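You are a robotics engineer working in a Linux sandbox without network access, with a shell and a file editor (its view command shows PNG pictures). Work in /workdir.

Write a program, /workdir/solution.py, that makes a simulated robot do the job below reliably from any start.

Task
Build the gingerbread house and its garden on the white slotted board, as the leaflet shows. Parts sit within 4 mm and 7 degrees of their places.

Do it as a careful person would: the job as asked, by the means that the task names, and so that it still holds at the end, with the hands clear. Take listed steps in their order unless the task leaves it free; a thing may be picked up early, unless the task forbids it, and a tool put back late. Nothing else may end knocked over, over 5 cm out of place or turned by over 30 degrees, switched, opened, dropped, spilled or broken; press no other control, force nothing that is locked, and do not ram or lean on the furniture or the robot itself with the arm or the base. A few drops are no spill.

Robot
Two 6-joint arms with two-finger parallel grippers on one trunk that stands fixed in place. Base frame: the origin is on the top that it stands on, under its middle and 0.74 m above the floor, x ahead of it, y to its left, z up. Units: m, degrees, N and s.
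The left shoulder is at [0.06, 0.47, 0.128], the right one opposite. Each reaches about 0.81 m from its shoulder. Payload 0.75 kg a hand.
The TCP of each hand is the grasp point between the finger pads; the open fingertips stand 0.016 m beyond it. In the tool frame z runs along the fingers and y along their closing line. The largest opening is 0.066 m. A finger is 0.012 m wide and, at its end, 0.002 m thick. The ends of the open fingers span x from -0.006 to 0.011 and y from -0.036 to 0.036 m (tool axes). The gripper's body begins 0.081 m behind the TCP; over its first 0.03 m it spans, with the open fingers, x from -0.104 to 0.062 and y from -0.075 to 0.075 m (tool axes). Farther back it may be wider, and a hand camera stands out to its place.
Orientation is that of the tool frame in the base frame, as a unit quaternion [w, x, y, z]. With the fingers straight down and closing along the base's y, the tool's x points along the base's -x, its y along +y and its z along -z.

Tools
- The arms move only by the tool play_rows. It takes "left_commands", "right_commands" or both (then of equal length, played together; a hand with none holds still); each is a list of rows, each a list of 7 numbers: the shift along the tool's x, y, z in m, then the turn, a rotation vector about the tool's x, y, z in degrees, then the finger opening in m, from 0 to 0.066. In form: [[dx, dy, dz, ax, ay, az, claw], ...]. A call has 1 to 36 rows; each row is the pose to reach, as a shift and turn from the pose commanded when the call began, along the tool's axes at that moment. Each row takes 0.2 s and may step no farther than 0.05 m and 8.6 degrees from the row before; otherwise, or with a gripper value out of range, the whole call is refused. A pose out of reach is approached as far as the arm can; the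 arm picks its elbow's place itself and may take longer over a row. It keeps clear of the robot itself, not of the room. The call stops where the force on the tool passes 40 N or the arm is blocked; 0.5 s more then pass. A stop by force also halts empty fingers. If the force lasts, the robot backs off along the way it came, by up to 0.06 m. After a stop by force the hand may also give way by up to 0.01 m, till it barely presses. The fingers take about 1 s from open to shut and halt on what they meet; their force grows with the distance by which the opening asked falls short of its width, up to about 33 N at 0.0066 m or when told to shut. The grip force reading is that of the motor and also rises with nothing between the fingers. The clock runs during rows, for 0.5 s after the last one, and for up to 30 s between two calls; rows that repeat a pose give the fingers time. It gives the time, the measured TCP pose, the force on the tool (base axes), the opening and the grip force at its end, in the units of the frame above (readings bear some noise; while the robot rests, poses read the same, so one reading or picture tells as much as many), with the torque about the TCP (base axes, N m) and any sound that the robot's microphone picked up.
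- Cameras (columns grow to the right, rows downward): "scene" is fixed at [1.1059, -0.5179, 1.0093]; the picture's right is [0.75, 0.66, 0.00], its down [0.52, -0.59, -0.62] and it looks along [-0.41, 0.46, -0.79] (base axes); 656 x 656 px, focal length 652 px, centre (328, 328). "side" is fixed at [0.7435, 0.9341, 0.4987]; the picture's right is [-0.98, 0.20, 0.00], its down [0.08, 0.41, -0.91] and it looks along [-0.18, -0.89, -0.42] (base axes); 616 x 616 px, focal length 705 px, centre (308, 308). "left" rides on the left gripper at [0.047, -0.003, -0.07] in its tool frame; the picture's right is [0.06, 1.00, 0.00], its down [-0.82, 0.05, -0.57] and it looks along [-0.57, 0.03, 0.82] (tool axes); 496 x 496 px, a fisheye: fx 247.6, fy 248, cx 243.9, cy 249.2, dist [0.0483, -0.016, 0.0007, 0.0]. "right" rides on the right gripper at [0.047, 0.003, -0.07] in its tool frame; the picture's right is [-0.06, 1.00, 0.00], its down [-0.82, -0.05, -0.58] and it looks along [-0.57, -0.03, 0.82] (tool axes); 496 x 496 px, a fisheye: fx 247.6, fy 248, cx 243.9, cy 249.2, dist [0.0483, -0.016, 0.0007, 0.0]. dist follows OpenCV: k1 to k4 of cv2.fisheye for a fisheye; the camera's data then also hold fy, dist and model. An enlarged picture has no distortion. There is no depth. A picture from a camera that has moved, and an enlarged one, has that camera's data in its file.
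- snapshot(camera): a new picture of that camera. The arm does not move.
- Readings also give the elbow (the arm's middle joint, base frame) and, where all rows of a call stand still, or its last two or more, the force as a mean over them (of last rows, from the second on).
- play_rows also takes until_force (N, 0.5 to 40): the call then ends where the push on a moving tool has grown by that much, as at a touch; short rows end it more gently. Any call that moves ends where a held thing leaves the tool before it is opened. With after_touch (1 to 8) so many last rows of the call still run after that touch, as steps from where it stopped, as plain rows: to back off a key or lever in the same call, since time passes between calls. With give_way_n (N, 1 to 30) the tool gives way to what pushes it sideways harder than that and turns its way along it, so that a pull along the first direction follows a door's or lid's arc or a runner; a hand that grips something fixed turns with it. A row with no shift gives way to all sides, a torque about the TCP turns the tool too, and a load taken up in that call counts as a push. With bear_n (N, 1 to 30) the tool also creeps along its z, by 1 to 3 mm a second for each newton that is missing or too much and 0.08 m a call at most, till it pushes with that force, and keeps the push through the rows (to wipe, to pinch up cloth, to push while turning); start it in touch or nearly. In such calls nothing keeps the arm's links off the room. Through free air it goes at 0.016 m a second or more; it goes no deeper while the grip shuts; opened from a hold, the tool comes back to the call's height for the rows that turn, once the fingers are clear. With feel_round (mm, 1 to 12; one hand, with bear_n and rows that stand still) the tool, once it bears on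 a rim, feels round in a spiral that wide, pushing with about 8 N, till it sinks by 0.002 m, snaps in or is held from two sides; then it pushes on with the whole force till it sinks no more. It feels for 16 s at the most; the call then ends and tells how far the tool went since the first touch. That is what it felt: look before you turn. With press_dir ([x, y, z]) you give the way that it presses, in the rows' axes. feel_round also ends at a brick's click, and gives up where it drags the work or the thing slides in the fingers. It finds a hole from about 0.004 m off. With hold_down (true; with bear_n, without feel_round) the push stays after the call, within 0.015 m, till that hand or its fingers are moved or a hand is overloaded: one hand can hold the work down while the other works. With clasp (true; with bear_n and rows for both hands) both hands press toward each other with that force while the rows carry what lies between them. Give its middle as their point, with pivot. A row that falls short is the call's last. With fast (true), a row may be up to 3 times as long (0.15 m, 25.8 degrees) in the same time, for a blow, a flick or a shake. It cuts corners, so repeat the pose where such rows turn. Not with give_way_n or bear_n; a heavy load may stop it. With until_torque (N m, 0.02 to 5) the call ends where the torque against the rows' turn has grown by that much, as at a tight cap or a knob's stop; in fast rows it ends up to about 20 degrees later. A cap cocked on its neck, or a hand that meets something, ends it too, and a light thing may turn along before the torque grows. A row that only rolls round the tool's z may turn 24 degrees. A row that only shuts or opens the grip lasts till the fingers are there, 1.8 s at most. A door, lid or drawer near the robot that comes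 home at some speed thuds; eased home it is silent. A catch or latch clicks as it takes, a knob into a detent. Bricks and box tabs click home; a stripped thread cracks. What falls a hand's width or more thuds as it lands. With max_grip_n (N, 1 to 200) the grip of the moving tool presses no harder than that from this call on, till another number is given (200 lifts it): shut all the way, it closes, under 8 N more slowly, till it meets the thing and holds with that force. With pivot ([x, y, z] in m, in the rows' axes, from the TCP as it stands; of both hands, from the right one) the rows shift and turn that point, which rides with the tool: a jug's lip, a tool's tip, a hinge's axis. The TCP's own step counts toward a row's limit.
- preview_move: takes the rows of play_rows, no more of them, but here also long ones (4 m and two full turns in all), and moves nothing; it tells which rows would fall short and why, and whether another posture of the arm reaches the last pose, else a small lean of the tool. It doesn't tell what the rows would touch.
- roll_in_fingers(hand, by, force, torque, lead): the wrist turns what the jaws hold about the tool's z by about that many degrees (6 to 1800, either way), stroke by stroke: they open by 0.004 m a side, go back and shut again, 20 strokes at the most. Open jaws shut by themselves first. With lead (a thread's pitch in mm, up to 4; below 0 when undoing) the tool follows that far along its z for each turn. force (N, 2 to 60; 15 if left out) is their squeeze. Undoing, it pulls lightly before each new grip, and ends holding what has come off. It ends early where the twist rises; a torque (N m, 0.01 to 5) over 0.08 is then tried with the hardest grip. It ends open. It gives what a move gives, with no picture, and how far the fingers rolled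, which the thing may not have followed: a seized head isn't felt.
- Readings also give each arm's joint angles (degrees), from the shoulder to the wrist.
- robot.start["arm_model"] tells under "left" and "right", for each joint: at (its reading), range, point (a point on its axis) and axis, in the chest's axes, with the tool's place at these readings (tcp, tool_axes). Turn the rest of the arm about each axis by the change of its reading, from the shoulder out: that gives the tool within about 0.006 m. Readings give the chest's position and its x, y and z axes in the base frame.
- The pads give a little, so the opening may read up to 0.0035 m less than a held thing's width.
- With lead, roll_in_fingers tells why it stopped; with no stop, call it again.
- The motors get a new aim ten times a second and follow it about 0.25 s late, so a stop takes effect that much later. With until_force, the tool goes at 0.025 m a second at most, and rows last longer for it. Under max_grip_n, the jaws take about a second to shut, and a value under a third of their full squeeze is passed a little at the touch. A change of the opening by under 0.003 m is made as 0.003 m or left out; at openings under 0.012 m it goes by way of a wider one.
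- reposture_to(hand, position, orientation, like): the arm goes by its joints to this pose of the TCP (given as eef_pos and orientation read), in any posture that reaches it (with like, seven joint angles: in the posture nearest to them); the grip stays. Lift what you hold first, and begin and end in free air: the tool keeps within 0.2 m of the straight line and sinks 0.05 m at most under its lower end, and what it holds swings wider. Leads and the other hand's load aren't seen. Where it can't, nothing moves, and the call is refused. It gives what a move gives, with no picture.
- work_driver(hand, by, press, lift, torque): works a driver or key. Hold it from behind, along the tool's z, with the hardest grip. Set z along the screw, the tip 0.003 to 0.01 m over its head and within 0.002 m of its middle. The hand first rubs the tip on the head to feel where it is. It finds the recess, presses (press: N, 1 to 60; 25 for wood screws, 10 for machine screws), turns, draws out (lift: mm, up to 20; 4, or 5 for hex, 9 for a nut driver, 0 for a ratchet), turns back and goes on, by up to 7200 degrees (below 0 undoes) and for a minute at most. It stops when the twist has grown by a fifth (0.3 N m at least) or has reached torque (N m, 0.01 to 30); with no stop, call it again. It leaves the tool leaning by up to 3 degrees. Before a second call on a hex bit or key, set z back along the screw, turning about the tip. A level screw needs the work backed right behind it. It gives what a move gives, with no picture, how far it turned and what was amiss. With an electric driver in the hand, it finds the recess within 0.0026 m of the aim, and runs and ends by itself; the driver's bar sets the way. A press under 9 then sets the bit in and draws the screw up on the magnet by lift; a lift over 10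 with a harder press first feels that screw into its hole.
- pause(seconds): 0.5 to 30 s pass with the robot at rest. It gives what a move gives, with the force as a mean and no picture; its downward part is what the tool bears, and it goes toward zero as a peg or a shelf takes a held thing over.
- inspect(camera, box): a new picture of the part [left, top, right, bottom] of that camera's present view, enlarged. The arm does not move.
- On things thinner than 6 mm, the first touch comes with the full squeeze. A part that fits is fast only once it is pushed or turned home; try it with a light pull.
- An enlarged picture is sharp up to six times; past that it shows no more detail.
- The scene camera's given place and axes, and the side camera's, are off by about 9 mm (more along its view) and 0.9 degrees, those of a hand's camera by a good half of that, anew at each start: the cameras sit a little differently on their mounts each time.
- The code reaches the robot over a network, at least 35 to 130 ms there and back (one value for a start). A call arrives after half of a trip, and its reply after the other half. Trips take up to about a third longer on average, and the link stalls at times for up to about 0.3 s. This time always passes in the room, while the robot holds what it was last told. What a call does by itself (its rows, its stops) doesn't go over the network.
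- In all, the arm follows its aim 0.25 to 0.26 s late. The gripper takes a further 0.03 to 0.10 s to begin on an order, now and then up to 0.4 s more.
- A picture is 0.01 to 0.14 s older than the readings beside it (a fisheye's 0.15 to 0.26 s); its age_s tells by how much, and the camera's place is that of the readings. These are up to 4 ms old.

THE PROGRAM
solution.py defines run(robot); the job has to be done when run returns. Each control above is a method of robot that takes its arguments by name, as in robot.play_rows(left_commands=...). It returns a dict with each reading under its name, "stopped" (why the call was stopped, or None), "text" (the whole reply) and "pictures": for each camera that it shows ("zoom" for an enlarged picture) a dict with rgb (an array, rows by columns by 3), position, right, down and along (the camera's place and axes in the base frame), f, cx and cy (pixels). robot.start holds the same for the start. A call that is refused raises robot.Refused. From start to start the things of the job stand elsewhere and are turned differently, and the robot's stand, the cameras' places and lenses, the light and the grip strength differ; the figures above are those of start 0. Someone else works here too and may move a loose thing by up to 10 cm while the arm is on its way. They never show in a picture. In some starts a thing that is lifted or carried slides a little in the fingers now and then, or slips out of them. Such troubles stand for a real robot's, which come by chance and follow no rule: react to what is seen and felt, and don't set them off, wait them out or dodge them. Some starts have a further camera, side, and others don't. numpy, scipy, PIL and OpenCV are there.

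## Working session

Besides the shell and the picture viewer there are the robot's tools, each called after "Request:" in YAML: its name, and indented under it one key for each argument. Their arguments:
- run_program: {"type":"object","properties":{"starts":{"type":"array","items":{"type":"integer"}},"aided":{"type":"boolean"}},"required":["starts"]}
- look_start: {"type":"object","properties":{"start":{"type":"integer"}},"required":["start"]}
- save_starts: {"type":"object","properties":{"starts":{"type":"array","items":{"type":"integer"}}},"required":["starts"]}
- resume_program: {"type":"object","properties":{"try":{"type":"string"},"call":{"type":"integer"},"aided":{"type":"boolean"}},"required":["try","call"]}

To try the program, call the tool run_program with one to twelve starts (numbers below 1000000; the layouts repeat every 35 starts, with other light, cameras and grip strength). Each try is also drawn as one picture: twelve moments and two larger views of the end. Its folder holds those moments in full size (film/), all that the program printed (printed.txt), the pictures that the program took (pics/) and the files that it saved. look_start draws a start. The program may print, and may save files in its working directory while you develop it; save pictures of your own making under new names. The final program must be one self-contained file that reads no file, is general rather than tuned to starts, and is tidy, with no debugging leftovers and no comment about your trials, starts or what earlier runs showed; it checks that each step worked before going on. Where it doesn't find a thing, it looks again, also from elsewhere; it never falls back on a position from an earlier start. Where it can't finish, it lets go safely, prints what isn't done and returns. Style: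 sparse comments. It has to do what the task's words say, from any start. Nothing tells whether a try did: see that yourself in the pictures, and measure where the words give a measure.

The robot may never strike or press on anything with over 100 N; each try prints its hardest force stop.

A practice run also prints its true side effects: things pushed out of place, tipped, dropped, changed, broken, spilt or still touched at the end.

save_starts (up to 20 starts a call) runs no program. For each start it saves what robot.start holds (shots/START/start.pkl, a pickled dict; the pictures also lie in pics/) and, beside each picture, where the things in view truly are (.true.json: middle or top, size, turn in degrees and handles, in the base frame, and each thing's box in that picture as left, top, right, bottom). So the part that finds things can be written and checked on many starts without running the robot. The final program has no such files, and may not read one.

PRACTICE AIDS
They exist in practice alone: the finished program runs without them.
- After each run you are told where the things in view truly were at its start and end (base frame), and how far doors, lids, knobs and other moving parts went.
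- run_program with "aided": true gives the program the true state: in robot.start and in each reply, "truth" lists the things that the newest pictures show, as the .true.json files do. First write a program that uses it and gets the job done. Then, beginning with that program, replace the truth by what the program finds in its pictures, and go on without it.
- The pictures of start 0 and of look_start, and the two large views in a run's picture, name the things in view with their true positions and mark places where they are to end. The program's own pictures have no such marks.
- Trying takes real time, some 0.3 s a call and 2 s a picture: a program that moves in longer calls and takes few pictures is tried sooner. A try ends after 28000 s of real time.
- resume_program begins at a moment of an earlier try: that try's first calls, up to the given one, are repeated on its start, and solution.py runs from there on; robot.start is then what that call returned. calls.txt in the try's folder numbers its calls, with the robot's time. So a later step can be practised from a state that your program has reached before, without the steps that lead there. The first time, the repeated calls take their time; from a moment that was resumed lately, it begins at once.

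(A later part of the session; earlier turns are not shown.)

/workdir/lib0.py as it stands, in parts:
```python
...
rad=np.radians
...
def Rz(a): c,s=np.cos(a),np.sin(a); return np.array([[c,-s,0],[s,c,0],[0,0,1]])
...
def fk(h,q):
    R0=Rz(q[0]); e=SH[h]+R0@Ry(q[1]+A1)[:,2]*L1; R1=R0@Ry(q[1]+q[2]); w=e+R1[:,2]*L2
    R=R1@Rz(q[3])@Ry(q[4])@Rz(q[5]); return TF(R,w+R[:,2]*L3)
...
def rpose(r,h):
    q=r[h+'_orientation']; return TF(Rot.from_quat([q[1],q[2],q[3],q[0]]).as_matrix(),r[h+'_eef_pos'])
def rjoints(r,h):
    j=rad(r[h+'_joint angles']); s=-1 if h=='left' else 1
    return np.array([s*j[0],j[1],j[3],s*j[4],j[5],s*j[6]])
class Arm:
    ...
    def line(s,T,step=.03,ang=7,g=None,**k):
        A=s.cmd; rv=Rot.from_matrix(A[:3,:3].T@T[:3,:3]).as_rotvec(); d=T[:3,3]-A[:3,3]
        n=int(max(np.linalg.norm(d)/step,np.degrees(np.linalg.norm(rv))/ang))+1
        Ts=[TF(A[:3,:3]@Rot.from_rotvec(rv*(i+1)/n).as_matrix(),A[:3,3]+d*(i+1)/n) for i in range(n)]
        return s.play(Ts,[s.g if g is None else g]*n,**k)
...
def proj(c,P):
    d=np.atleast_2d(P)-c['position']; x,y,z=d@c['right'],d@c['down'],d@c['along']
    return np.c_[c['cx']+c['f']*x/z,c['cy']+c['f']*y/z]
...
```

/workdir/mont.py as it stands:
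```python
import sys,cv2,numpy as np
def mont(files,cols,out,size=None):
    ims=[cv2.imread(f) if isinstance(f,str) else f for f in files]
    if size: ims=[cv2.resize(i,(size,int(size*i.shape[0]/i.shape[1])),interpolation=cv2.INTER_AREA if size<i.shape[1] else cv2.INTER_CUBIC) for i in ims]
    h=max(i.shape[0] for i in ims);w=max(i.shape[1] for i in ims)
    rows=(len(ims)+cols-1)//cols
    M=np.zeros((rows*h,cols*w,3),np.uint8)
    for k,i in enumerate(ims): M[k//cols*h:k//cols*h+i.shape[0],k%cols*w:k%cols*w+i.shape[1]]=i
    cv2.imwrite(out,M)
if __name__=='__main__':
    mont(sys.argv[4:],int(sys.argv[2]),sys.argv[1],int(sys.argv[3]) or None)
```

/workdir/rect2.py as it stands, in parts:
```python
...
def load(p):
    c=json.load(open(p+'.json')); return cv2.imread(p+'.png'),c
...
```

Request:
run_program:
  starts: [0]
  aided: true

```text
start 0: the program ran to its end; ended at 125 s after 112 calls; force stops 0; side effects: none; picture: runs/009_start0/film.png
truly, at the start (base frame, m): slotted house board middle [0.554, 0.058, 0.01], turned -12.0 degrees; gingerbread wall middle [0.519, -0.359, 0.041], turned 94.0 degrees; gingerbread wall middle [0.446, -0.189, 0.041], turned 94.0 degrees; gingerbread gable middle [0.508, -0.217, 0.056], turned 94.0 degrees; gingerbread gable middle [0.457, -0.331, 0.056], turned 94.0 degrees; chocolate door biscuit middle [0.579, -0.379, 0.034], turned 94.0 degrees; gingerbread roof middle [0.665, -0.349, 0.026], turned 78.0 degrees; gingerbread roof middle [0.638, -0.188, 0.026], turned 94.0 degrees; gingerbread ridge middle [0.565, -0.202, 0.026], turned 94.0 degrees; gingerbread chimney middle [0.579, -0.289, 0.031], turned -156.0 degrees; notched tree biscuit middle [0.402, 0.327, 0.047], turned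 78.0 degrees; pointed tree biscuit middle [0.424, 0.435, 0.047], turned 78.0 degrees; gingerbread man middle [0.519, 0.36, 0.038], turned 78.0 degrees; snowman biscuit middle [0.535, 0.438, 0.037], turned 78.0 degrees; gingerbread fence middle [0.555, 0.268, 0.027], turned 78.0 degrees; gingerbread fence middle [0.572, 0.349, 0.027], turned 78.0 degrees
truly, at the end (base frame, m): slotted house board middle [0.554, 0.058, 0.01], turned -12.0 degrees; gingerbread wall middle [0.519, -0.359, 0.041], turned 94.0 degrees; gingerbread wall middle [0.446, -0.189, 0.041], turned 94.0 degrees; gingerbread gable middle [0.508, -0.217, 0.056], turned 94.0 degrees; gingerbread gable middle [0.457, -0.331, 0.056], turned 94.0 degrees; chocolate door biscuit middle [0.579, -0.379, 0.034], turned 94.0 degrees; gingerbread roof middle [0.665, -0.349, 0.026], turned 78.0 degrees; gingerbread roof middle [0.638, -0.188, 0.026], turned 94.0 degrees; gingerbread ridge middle [0.565, -0.202, 0.026], turned 94.0 degrees; gingerbread chimney middle [0.579, -0.289, 0.031], turned -156.0 degrees; notched tree biscuit middle [0.402, 0.327, 0.047], turned 78.0 degrees; pointed tree biscuit middle [0.424, 0.435, 0.047], turned 78.0 degrees; gingerbread man middle [0.519, 0.36, 0.038], turned 78.0 degrees; snowman biscuit middle [0.535, 0.438, 0.037], turned 78.0 degrees; gingerbread fence middle [0.555, 0.268, 0.027], turned 78.0 degrees; gingerbread fence middle [0.572, 0.349, 0.027], turned 78.0 degrees
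```

```bash
cd /workdir; d=$(ls -d runs/* | tail -1); cat $d/log.txt; ls $d/pics/*.png | xargs -n1 basename | tr '\n' ' '; cp -r $d/pics geo3; cp $d/fric.pkl . && python3 - <<'E'
from lib0 import *
data=pickle.load(open('fric.pkl','rb'))
for k,(q,r) in enumerate(data):
    if k%43<40 and k%43%2==1: print(k,np.degrees(q-data[k//43*43+41][0])[0].round(2),np.degrees(rjoints(r,'right')-q),r['right_wrist_force'])
print(np.degrees(data[41][0]),np.degrees(data[-1][0]))
E
```

```text
pic right t 6.3 p [ 499.8 -250.1  198. ] err [-0.2 -0.1 -2. ] dq [ 0.09  0.31  0.26 -0.58  0.13  0.08] F [0.6, 0.5, 2.8] g 0.0087 0.2
pic right t 10.7 p [ 499.4 -251.6  197. ] err [-0.6 -1.6 -3. ] dq [ 0.19  0.41  0.26 -0.78  0.53 -0.12] F [-1.9, -2.6, 2.0] g 0.0087 0.0
pic right t 13.8 p [ 498.9 -251.3  196.2] err [-1.1 -1.3 -3.8] dq [ 0.19  0.41  0.26 -0.48  0.53  0.08] F [-2.4, -2.4, -0.5] g 0.066 0.0
pic right t 20.1 p [ 499.3 -251.1  196.5] err [-0.7 -1.1 -3.5] dq [ 0.19  0.51  0.26 -0.78  0.53  0.68] F [-0.2, -0.6, 0.9] g 0.0075 0.0
dither right t 59.9 p [ 400.  -301.1  214.5] err [ 0.  -1.1 -5.5] dq [ 0.35  0.43  0.22 -1.1  -0.25  0.15] F [1.0, 0.6, -0.3] g 0.0075 0.0
dither right t 62.0 p [ 398.3 -300.2  215. ] err [-1.7 -0.2 -5. ] dq [ 0.55  0.23  0.42 -1.   -0.15  0.45] F [-2.1, -0.6, -1.8] g 0.0075 0.0
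dither right t 64.0 p [ 399.7 -299.9  215.3] err [-0.3  0.1 -4.7] dq [ 0.65  0.43  0.12 -1.2  -0.25  0.75] F [2.9, 2.0, 0.6] g 0.0075 0.1
after pause right t 71.3 p [ 399.4 -300.1  215.4] err [-0.6 -0.1 -4.6] dq [ 0.55  0.33  0.22 -1.2  -0.15  0.65] F [1.6, 1.2, 0.6] g 0.0075 0.1
dither right t 110.5 p [469.4 -20.9 143.8] err [ -0.6  -0.9 -16.2] dq [ 0.31  1.3   0.05 -1.59  0.    0.29] F [-2.3, -0.8, -0.8] g 0.0075 0.0
dither right t 112.6 p [469.5 -22.4 142.4] err [ -0.5  -2.4 -17.6] dq [ 0.11  1.3   0.15 -1.49  0.2   0.29] F [-6.0, -4.3, -3.4] g 0.0075 0.0
dither right t 114.6 p [468.7 -21.7 142.8] err [ -1.3  -1.7 -17.2] dq [ 0.21  1.3   0.15 -1.49  0.3   0.29] F [-1.8, -2.8, -2.0] g 0.0075 0.0
after pause right t 121.9 p [469.2 -21.5 144. ] err [ -0.8  -1.5 -16. ] dq [ 0.21  1.3  -0.05 -1.49  0.3   0.29] F [-1.5, -1.6, -1.1] g 0.0075 0.1
000_left.png 000_right.png 000_scene.png 000_side.png 001_zoom.png 002_zoom.png 003_zoom.png 004_zoom.png 005_zoom.png 006_zoom.png 007_zoom.png 011_zoom.png 015_zoom.png 018_zoom.png 022_zoom.png 1 0.5 [ 0.25  0.33  0.32 -1.2  -0.35  0.15] [2.3, 0.2, 0.5]
3 1.0 [ 0.25 -0.07  0.62 -1.2  -0.05  0.35] [-6.5, -2.8, -2.8]
5 1.5 [ 0.25 -0.17  0.62 -1.2  -0.15  0.35] [-6.5, -2.1, -3.6]
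7 2.0 [ 0.35 -0.37  0.82 -1.5  -0.35  0.35] [-5.4, -2.5, -1.9]
9 2.5 [ 0.25 -0.17  0.72 -1.5  -0.15  0.05] [-5.4, -1.8, -3.0]
11 2.0 [ 0.75  0.43  0.02 -1.    0.25  0.55] [-1.2, 0.3, -0.1]
13 1.5 [ 0.65  0.93 -0.38 -0.9   0.05  0.75] [6.6, 1.9, 2.8]
15 1.0 [ 0.65  0.93 -0.18 -0.9  -0.05  0.45] [7.3, 2.0, 1.9]
17 0.5 [ 0.85  1.13 -0.48 -1.1   0.15  0.65] [6.5, 1.9, 2.8]
19 0.0 [ 0.75  0.93 -0.18 -0.9  -0.15  0.75] [6.9, 2.7, 2.3]
21 -0.5 [ 0.65  1.03 -0.38 -0.9   0.25  0.75] [7.3, 2.6, 2.1]
23 -1.0 [ 0.75  1.03 -0.38 -0.8   0.15  0.65] [6.4, 2.0, 0.7]
25 -1.5 [ 0.75  0.73 -0.08 -0.8  -0.15  0.35] [6.4, 2.7, 1.8]
27 -2.0 [ 0.65  0.93 -0.08 -0.7  -0.05  0.45] [7.1, 1.8, 1.8]
29 -2.5 [ 0.55  1.13 -0.48 -0.7   0.45  0.45] [6.3, 1.8, 1.9]
31 -2.0 [ 0.15  0.53  0.02 -1.   -0.25 -0.05] [4.4, 1.9, 0.5]
33 -1.5 [ 0.05  0.03  0.52 -1.3  -0.25 -0.05] [-1.7, -1.1, -2.0]
35 -1.0 [ 0.15 -0.17  0.82 -1.2  -0.25  0.15] [-5.9, -2.5, -3.9]
37 -0.5 [ 0.35 -0.17  0.72 -1.3  -0.25  0.35] [-4.8, -2.0, -2.6]
39 0.0 [ 0.25 -0.27  0.72 -1.4  -0.35  0.25] [-6.4, -1.7, -3.3]
44 0.5 [ 0.11  0.2   0.55 -1.89 -0.4   0.19] [-2.4, -1.5, 1.3]
46 1.0 [ 0.01 -0.    0.95 -1.89 -0.3  -0.01] [-6.8, -5.4, 0.0]
48 1.5 [-0.19  0.6   0.25 -1.69  0.3  -0.01] [-9.2, -7.2, -2.5]
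50 2.0 [-0.09  0.3   0.65 -1.69 -0.1  -0.01] [-3.4, -5.4, -0.6]
52 2.5 [-0.19  0.6   0.45 -1.49  0.1  -0.11] [-4.6, -5.7, -0.6]
54 2.0 [ 0.41  1.1  -0.05 -1.29  0.2   0.49] [0.9, 2.2, 1.5]
56 1.5 [ 0.31  1.6  -0.55 -1.59  0.5   0.59] [3.8, 3.5, 0.7]
58 1.0 [ 0.41  2.1  -0.35 -1.59  0.4   0.59] [5.7, 4.4, -1.3]
60 0.5 [ 0.41  1.9  -0.15 -1.49  0.1   0.59] [10.7, 9.0, 0.5]
62 0.0 [ 0.21  1.9  -0.05 -1.09  0.2   0.49] [8.3, 4.9, -1.3]
64 -0.5 [ 0.31  2.   -0.35 -1.49  0.5   0.39] [9.0, 7.1, -1.5]
66 -1.0 [ 0.21  1.8   0.05 -0.99  0.2   0.19] [11.4, 7.7, 0.4]
68 -1.5 [ 0.41  2.   -0.35 -1.29  0.3   0.49] [10.2, 7.9, 0.1]
70 -2.0 [ 0.31  2.   -0.05 -1.29  0.1   0.49] [9.2, 6.8, -0.5]
72 -2.5 [ 0.51  2.   -0.35 -1.59  0.4   0.49] [8.8, 5.7, -1.0]
74 -2.0 [ 0.01  1.4   0.35 -1.59 -0.1   0.09] [2.7, 1.0, -2.2]
76 -1.5 [ 0.01  0.9   0.65 -1.79 -0.1   0.19] [-6.0, -3.2, -2.6]
78 -1.0 [ 0.11  0.4   0.55 -1.89 -0.1   0.39] [-8.8, -5.9, -0.8]
80 -0.5 [-0.09  0.7   0.05 -1.69  0.4   0.09] [-4.0, -3.2, -0.2]
82 0.0 [-0.09  0.3   0.45 -1.79 -0.2   0.09] [-3.1, -1.7, -0.2]
[ 16.65  -0.83  94.88  19.4   80.55 -75.65] [ 36.99  33.7   64.55  41.49  58.5  -67.99]
```

```bash
cd /workdir; python3 - <<'E'
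from lib0 import *
data=pickle.load(open('fric.pkl','rb'))
for k,(q,r) in enumerate(data):
    if 43<=k<83:
        T=fk('right',q);M=rpose(r,'right'); P=rpose(data[k-1][1],'right')
        print(k,'cmdstep',(T-fk('right',data[k-1][0]))[:3,3]*1e3,'step',(M-P)[:3,3]*1e3,'err',(M-T)[:3,3]*1e3,np.degrees(rjoints(r,'right')-rjoints(data[k-1][1],'right')),round(r['t']-data[k-1][1]['t'],1))
E
P=geo3; python3 mont.py v/a.png 4 480 $P/{001,002,003,007,011,015,018,022}_zoom.png
```

```text
43 cmdstep [ 67.7  282.61 -60.69] step [ 68.3 278.4 -66. ] err [  0.3   -4.11 -10.01] [ 20.   34.8 -30.4  21.5 -21.4   7.6] 10.4
44 cmdstep [-2.32  2.59 -0.68] step [-1.8  2.9  0.5] err [ 0.83 -3.79 -8.83] [ 0.3  0.   0.   0.4 -0.3  0. ] 1.0
45 cmdstep [-2.34  2.57 -0.68] step [-2.4  1.6  0.3] err [ 0.77 -4.77 -7.85] [ 0.1  0.1 -0.1  0.4  0.3  0.3] 0.9
46 cmdstep [-2.36  2.56 -0.68] step [-2.6  1.9 -2.8] err [ 0.53 -5.43 -9.98] [0.3 0.2 0.  0.1 0.3 0. ] 0.8
47 cmdstep [-2.38  2.54 -0.67] step [-3.1  2.5 -1.9] err [ -0.2   -5.47 -11.21] [0.3 0.3 0.  0.3 0.1 0.3] 0.9
48 cmdstep [-2.39  2.52 -0.67] step [-0.7  2.7 -0.5] err [  1.5   -5.29 -11.04] [ 0.   0.8 -1.2  0.4  1.   0.2] 0.8
49 cmdstep [-2.41  2.51 -0.66] step [-2.8  3.1 -0.1] err [  1.11  -4.7  -10.47] [ 0.4  0.   0.   0.  -0.2  0.1] 0.9
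50 cmdstep [-2.43  2.49 -0.66] step [-2.4  2.1 -0.9] err [  1.14  -5.09 -10.71] [ 0.2  0.2 -0.1  0.5  0.3  0.4] 0.8
51 cmdstep [-2.45  2.47 -0.66] step [-2.3  2.3 -1.6] err [  1.28  -5.27 -11.65] [ 0.2  0.3 -0.1  0.3  0.1  0.3] 0.9
52 cmdstep [-2.46  2.46 -0.65] step [-2.4  2.6 -0.9] err [  1.34  -5.12 -11.9 ] [ 0.2  0.5 -0.6  0.4  0.6  0.1] 1.0
53 cmdstep [ 2.46 -2.46  0.65] step [ 0.2  0.4 -0.4] err [ -0.92  -2.27 -12.95] [ 0.1  0.   0.  -0.3 -0.2  0.3] 0.9
54 cmdstep [ 2.45 -2.47  0.66] step [ 1.  -0.2  0.1] err [ -2.36   0.01 -13.51] [ 0.   0.   0.   0.  -0.2 -0.2] 1.0
55 cmdstep [ 2.43 -2.49  0.66] step [ 2.8 -0.8 -0.7] err [ -1.99   1.7  -14.87] [-0.1  0.   0.  -0.4 -0.4  0. ] 0.8
56 cmdstep [ 2.41 -2.51  0.66] step [ 3.  -3.9 -1. ] err [ -1.4    0.31 -16.54] [-0.5  0.   0.  -0.4  0.2 -0.4] 1.0
57 cmdstep [ 2.39 -2.52  0.67] step [ 1.9 -1.8 -3.7] err [ -1.9    1.03 -20.91] [-0.1  0.   0.7  0.  -0.7 -0.4] 0.9
58 cmdstep [ 2.38 -2.54  0.67] step [ 3.  -3.4 -0.8] err [ -1.27   0.17 -22.38] [-0.3  0.   0.  -0.5  0.1 -0.1] 1.0
59 cmdstep [ 2.36 -2.56  0.68] step [ 1.8 -1.3  1.5] err [ -1.83   1.43 -21.55] [-0.1 -0.3  0.2 -0.3 -0.4 -0.1] 0.8
60 cmdstep [ 2.34 -2.57  0.68] step [ 2.7 -3.3  1.1] err [ -1.47   0.71 -21.13] [-0.4 -0.4  0.5 -0.1 -0.4 -0.4] 0.9
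61 cmdstep [ 2.32 -2.59  0.68] step [ 2.  -2.6  1. ] err [ -1.8    0.69 -20.81] [-0.2 -0.5  0.6 -0.1 -0.5 -0.4] 0.8
62 cmdstep [ 2.3  -2.61  0.69] step [ 3.5 -4.3 -0.3] err [ -0.6  -1.  -21.8] [-0.5  0.   0.   0.   0.1 -0.2] 0.8
63 cmdstep [ 2.29 -2.62  0.69] step [ 1.8 -1.9  0.7] err [ -1.09  -0.28 -21.79] [-0.2 -0.2  0.2 -0.1 -0.1 -0.6] 0.9
64 cmdstep [ 2.27 -2.64  0.69] step [ 1.7 -2.2  0.7] err [ -1.66   0.16 -21.78] [-0.2 -0.2  0.  -0.8 -0.1  0. ] 0.8
65 cmdstep [ 2.25 -2.65  0.7 ] step [ 2.2 -2.5  1.1] err [ -1.71   0.31 -21.38] [-0.2 -0.3  0.5  0.  -0.4 -0.3] 0.9
66 cmdstep [ 2.23 -2.67  0.7 ] step [ 2.6 -3.1  1.1] err [ -1.34  -0.13 -20.98] [-0.4 -0.4  0.4  0.  -0.4 -0.4] 0.8
67 cmdstep [ 2.21 -2.68  0.7 ] step [ 1.5 -1.9  0.3] err [ -2.05   0.66 -21.38] [-0.1 -0.1  0.  -0.6 -0.1 -0.1] 0.9
68 cmdstep [ 2.19 -2.7   0.71] step [ 3.1 -2.1  1.4] err [ -1.14   1.25 -20.69] [-0.2 -0.2  0.1 -0.2 -0.3 -0.1] 0.8
69 cmdstep [ 2.17 -2.71  0.71] step [ 1.9 -3.7  0.3] err [ -1.42   0.26 -21.1 ] [-0.3 -0.5  0.8 -0.2 -0.6 -0.4] 0.8
70 cmdstep [ 2.16 -2.72  0.71] step [ 2.4 -2.7 -0.3] err [ -1.17   0.28 -22.12] [-0.3  0.   0.  -0.3 -0.1 -0.1] 0.9
71 cmdstep [ 2.14 -2.74  0.72] step [ 2.4 -2.3  2.2] err [ -0.91   0.72 -20.64] [-0.1 -0.4  0.2 -0.5 -0.4 -0.5] 0.9
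72 cmdstep [ 2.12 -2.75  0.72] step [ 0.8 -1.9 -0.5] err [ -2.23   1.58 -21.86] [-0.2 -0.1  0.  -0.3  0.2  0. ] 0.9
73 cmdstep [-2.12  2.75 -0.72] step [ 0.7 -0.2  0.2] err [  0.59  -1.38 -20.94] [ 0.   0.   0.2  0.  -0.3  0. ] 0.8
74 cmdstep [-2.14  2.74 -0.72] step [-1.7  0.5  0.7] err [  1.03  -3.62 -19.52] [ 0.  -0.1  0.   0.5  0.3  0.1] 0.9
75 cmdstep [-2.16  2.72 -0.71] step [-1.7  1.8  0. ] err [  1.48  -4.54 -18.8 ] [0.2 0.  0.  0.1 0.1 0.3] 0.8
76 cmdstep [-2.17  2.71 -0.71] step [-3.3  2.5  1.7] err [  0.36  -4.75 -16.39] [ 0.3  0.  -0.2  0.2  0.4  0.3] 0.9
77 cmdstep [-2.19  2.7  -0.71] step [-2.6  3.3  0.7] err [ -0.05  -4.14 -14.98] [0.3 0.  0.  0.2 0.  0.1] 0.8
78 cmdstep [-2.21  2.68 -0.7 ] step [-2.2  2.8  3.3] err [ -0.04  -4.03 -10.98] [ 0.3  0.  -0.6  0.2  0.5  0.6] 0.9
79 cmdstep [-2.23  2.67 -0.7 ] step [-1.2  1.4  0. ] err [  0.99  -5.29 -10.28] [ 0.1  0.1 -0.1  0.2  0.2  0.1] 0.8
80 cmdstep [-2.25  2.65 -0.7 ] step [-2.2  3.3 -0.9] err [  1.04  -4.64 -10.48] [ 0.2  0.7 -0.9  0.5  0.8  0.1] 1.0
81 cmdstep [-2.27  2.64 -0.69] step [-1.5  2.5  0.6] err [ 1.81 -4.78 -9.19] [ 0.2  0.   0.   0.3 -0.2  0.1] 0.8
82 cmdstep [-2.29  2.62 -0.69] step [-2.4  2.7 -0.9] err [ 1.7 -4.7 -9.4] [ 0.3  0.1 -0.1  0.1  0.1  0.4] 0.9
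```

View /workdir/v/a.png

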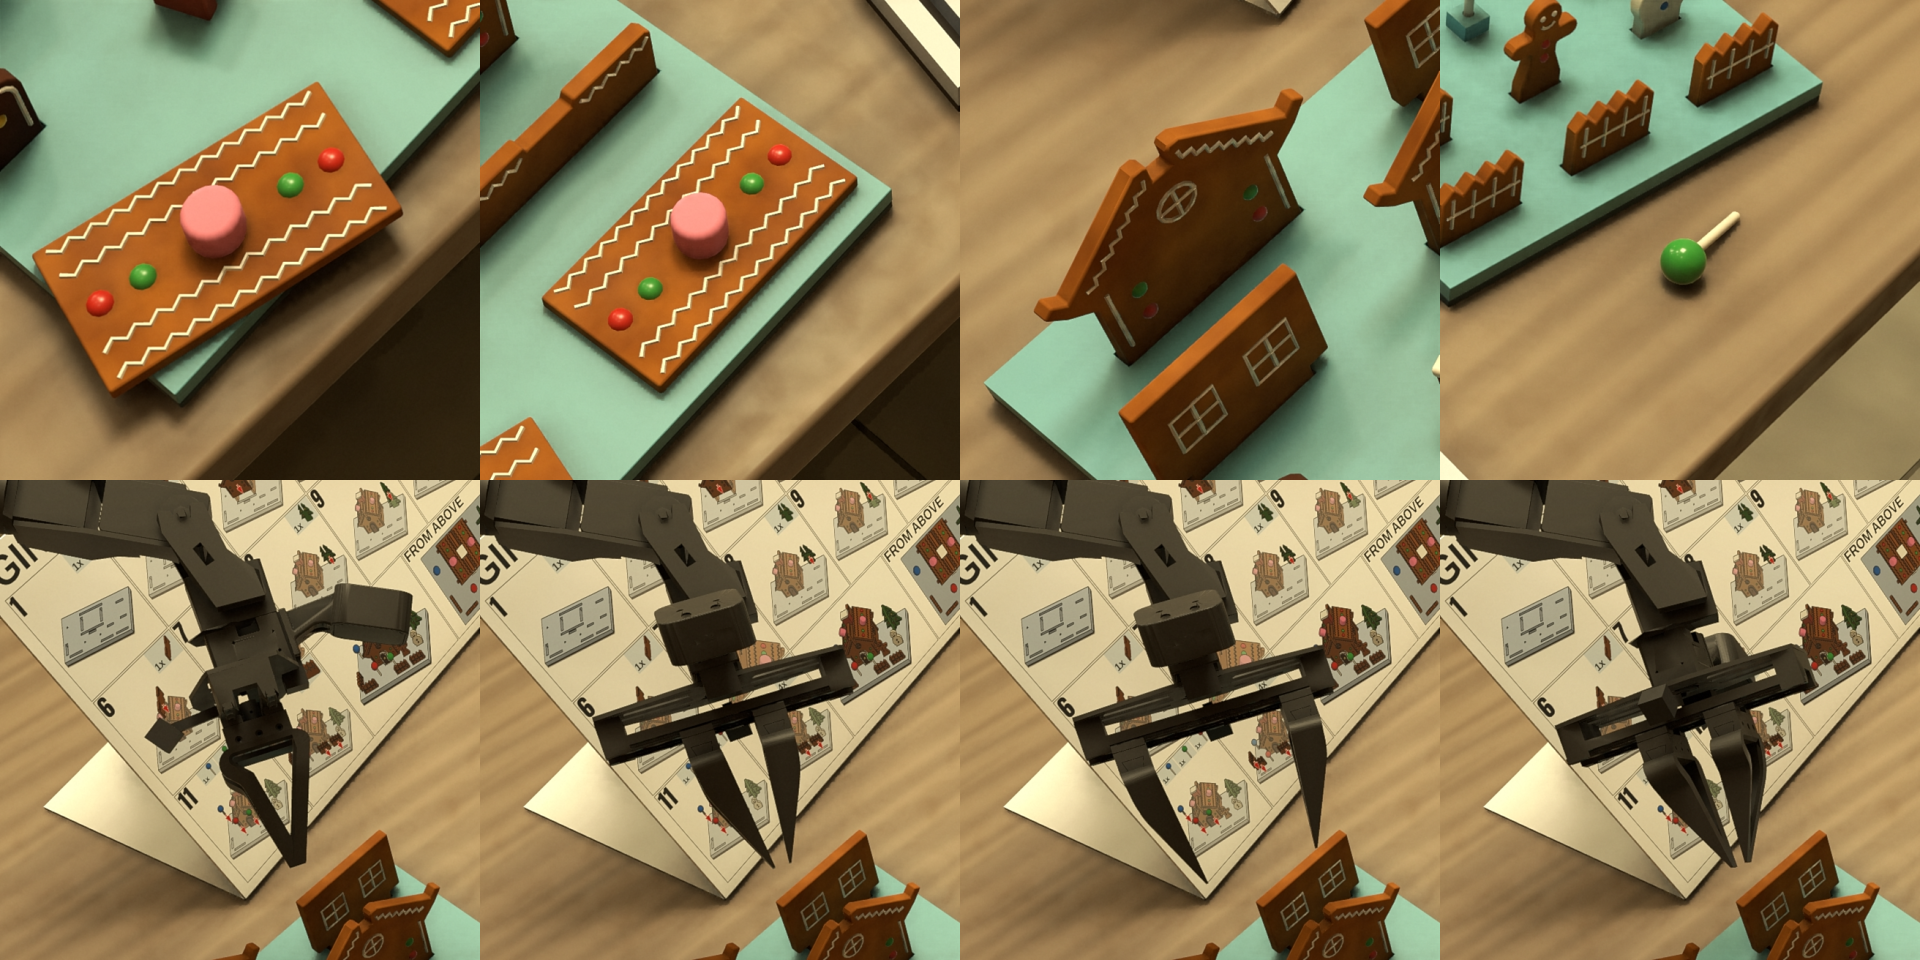

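```bash
cd /workdir
cat > rect3.py <<'E'
import cv2,numpy as np,json
def load(p):
    c=json.load(open(p+'.json')); return cv2.imread(p+'.png'),{k:np.array(v) for k,v in c.items()}
def grid(o,x0,y1,S,step):
    o=np.uint8(255*(o/255.)**.6); g=o.copy(); H,W=o.shape[:2]
    for x in range(int(np.ceil(x0/step))*step,int(x0+W/S),step):
        cv2.line(g,(int((x-x0)*S),0),(int((x-x0)*S),H),(255,0,0) if x%(2*step) else (255,255,0),1)
        if x%(2*step)==0: cv2.putText(o,str(x),(int((x-x0)*S)-8,H-5),0,.4,(0,0,0),1); cv2.putText(g,str(x),(int((x-x0)*S)-8,H-5),0,.4,(0,0,0),1)
    for y in range(int(np.ceil((y1-H/S)/step))*step,int(y1),step):
        cv2.line(g,(0,int((y1-y)*S)),(W,int((y1-y)*S)),(255,0,0) if y%(2*step) else (255,255,0),1)
        if y%(2*step)==0: cv2.putText(o,str(y),(2,int((y1-y)*S)+4),0,.4,(0,0,0),1); cv2.putText(g,str(y),(2,int((y1-y)*S)+4),0,.4,(0,0,0),1)
    return cv2.addWeighted(o,.7,g,.3,0)
def plane(p,O,ex,ey,xr,yr,S,step=10):
    im,c=load(p); xs=xr[0]+(np.arange(int((xr[1]-xr[0])*S))+.5)/S; ys=yr[1]-(np.arange(int((yr[1]-yr[0])*S))+.5)/S
    X,Y=np.meshgrid(xs,ys); d=np.array(O)+(X[...,None]*np.array(ex)+Y[...,None]*np.array(ey))/1e3-c['position']
    z=d@c['along']; o=cv2.remap(im,np.float32(d@c['right']/z*c['f']+c['cx']-.5),np.float32(d@c['down']/z*c['f']+c['cy']-.5),cv2.INTER_CUBIC)
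    return grid(o,xr[0],yr[1],S,step)
def tip(p,u_tip,u_wr,xr,yr,S):
    im,c=load(p); ray=lambda u:(u[0]-c['cx'])/c['f']*c['right']+(u[1]-c['cy'])/c['f']*c['down']+c['along']
    P=np.array([.5,-.25,.197]); n=(P-c['position']); d=np.linalg.norm(n); n/=d
    A=ray(u_tip);A*=d/(A@n);B=ray(u_wr);B*=d/(B@n); ey=B-A; print(np.linalg.norm(ey)); ey/=np.linalg.norm(ey); ex=np.cross(n,ey)
    return plane(p,c['position']+A+ey*.016,ex,ey,xr,yr,S)
if __name__=='__main__':
    k=656/480
    a=tip('geo3/011_zoom',np.array([297,866-480])*k,np.array([186,535-480])*k,(-80,120),(-25,215),4)
    b=tip('geo3/015_zoom',np.array([782-480,866-480])*k,np.array([666-480,535-480])*k,(-90,90),(-25,215),4)
    cv2.imwrite('v/a.png',np.hstack([a,b]))
E
python3 rect3.py; P=geo3; python3 mont.py v/b.png 3 0 $P/{004,005,006}_zoom.png
```

```text
0.20720864117971557
0.2081397448709105
```

View /workdir/v/a.png

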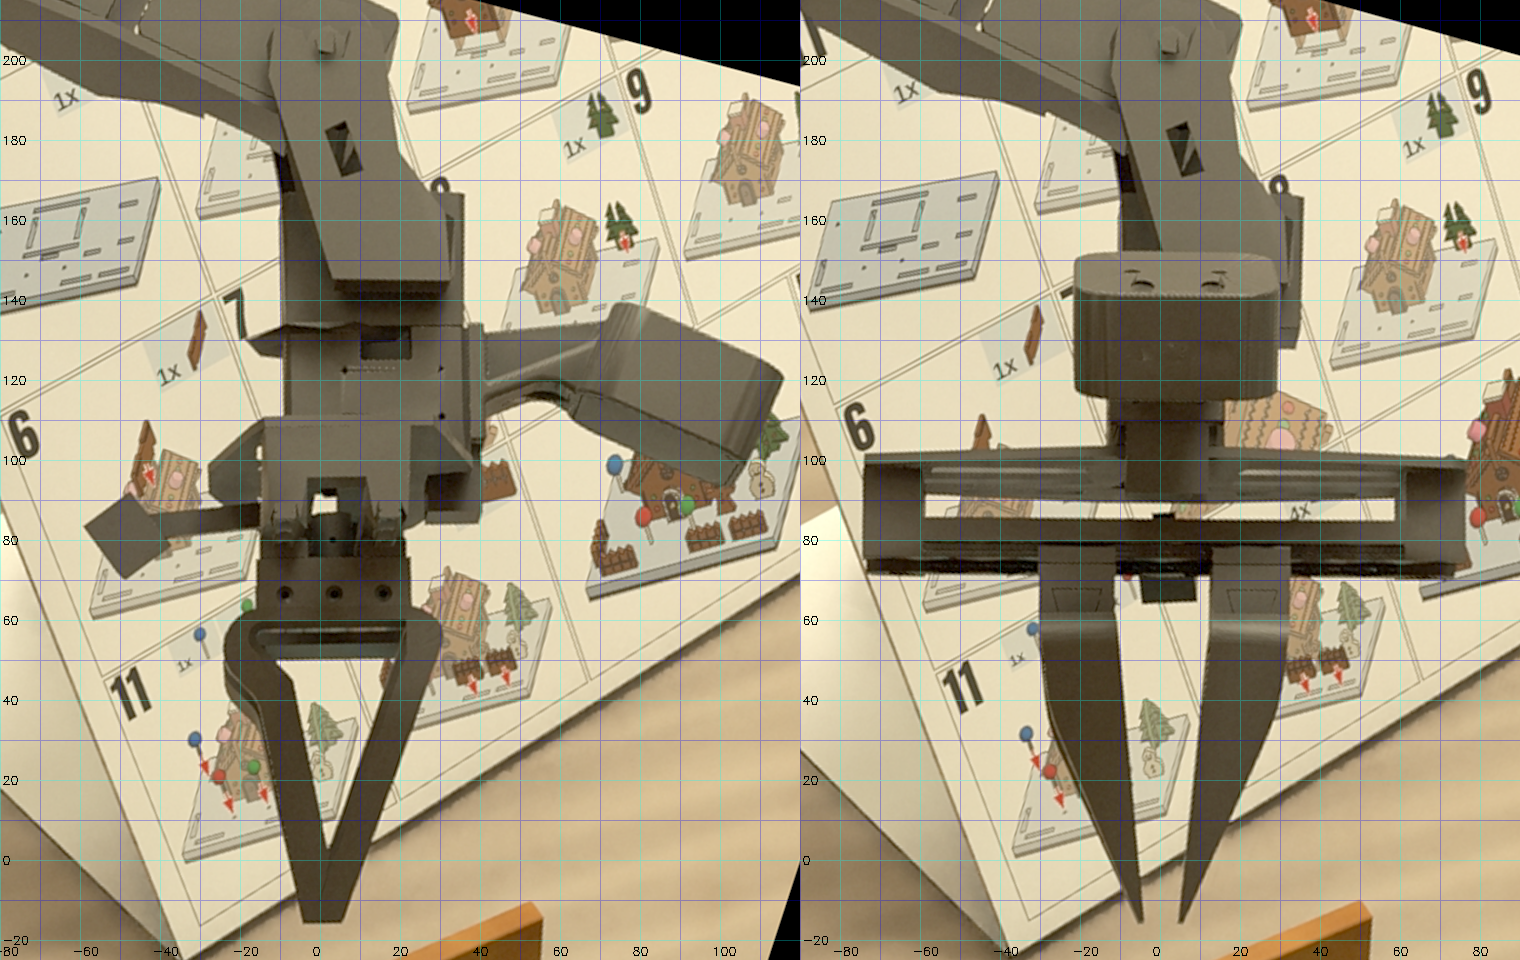

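View /workdir/v/b.png

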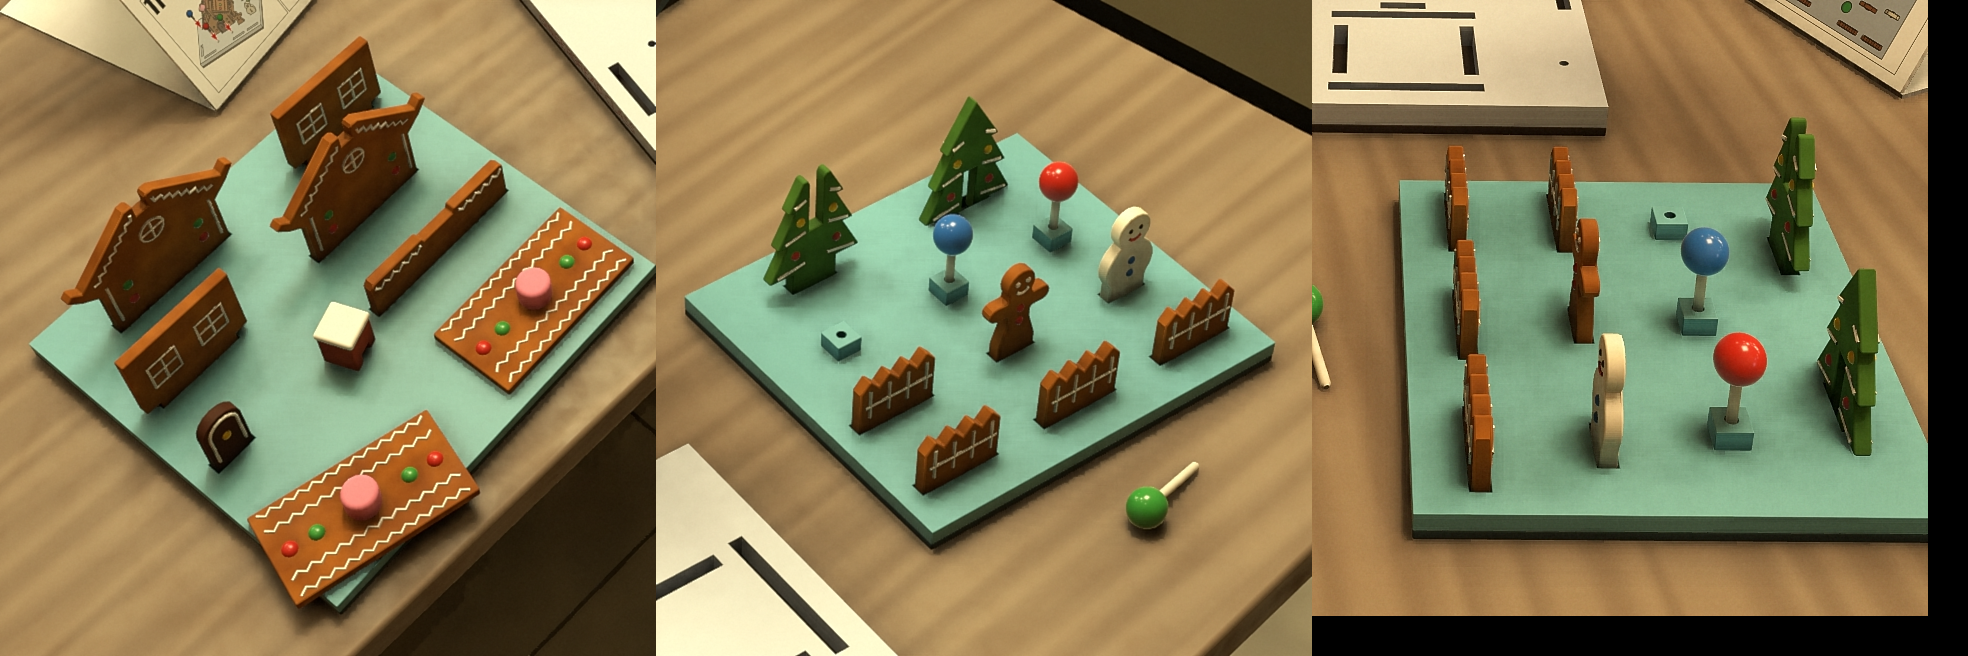

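```bash
cd /workdir
cat > truth.py <<'E'
import json,glob,numpy as np
def truth(s):
    T={}
    for f in sorted(glob.glob(f'/workdir/shots/{s}/pics/*.true.json')):
        for t in json.load(open(f))['things']: T[(t['name'],tuple(t['centre']))]=t
    return list(T.values())
E
python3 - <<'E'
from truth import *
from lib0 import *
from rect3 import plane
import collections
for grp,ref in ((['wall','gable','door','ridge'],'ridge'),(['tree',' man','snow','fence'],'notched')):
    sets=[]
    for s in range(35):
        t=[x for x in truth(s) if any(g in x['name'] for g in grp)]
        r=[x for x in t if ref in x['name']][0]; R=Rz(rad(r['yaw']-90))[:2,:2]
        P=[(x['name'],R.T@(np.array(x['centre'][:2])-r['centre'][:2])*1e3) for x in t]
        sets.append(P)
    cl=[]
    for P in sets:
        for n,p in P:
            for c in cl:
                if c[0]==n and np.linalg.norm(np.mean(c[1],0)-p)<12: c[1].append(p);break
            else: cl.append((n,[p]))
    for n,p in cl: print(n,len(p),np.mean(p,0),np.std(p,0))
def fr(s,n):
    r=[x for x in truth(s) if n in x['name']][0]; R=Rz(rad(r['yaw']-90)); return [*r['centre'][:2],.014],R[:,0],R[:,1]
a=plane('geo3/004_zoom',*fr(0,'ridge'),(-160,140),(-230,90),2.5)
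b=plane('geo3/005_zoom',*fr(0,'notched'),(-50,210),(-100,220),2.5)
ims=[plane(f'shots/{s}/pics/000_scene',[0,0,0],[1,0,0],[0,1,0],(0,800),(-700,700),.55,50) for s in (0,4,13)]
cv2.imwrite('v/a.png',np.hstack([a,b]));cv2.imwrite('v/b.png',np.hstack(ims))
E
```

```text
gingerbread wall 35 [ -57.99 -153.06] [0.81 0.43]
gingerbread wall 35 [-117.92   22.91] [0.38 0.72]
gingerbread gable 35 [-58.04 -10.08] [0.35 0.47]
gingerbread gable 35 [-117.92 -120.04] [0.66 0.65]
chocolate door biscuit 35 [  -0.   -177.07] [0.94 0.35]
gingerbread ridge 35 [0. 0.] [0. 0.]
notched tree biscuit 35 [0. 0.] [0. 0.]
pointed tree biscuit 35 [ -0.01 109.99] [0.8  0.24]
gingerbread man 35 [107.97  55.  ] [0.56 0.94]
snowman biscuit 35 [107.99 135.01] [1.05 0.89]
gingerbread fence 35 [161.98 -26.95] [0.35 1.16]
gingerbread fence 35 [161.93  55.08] [0.7  1.16]
```

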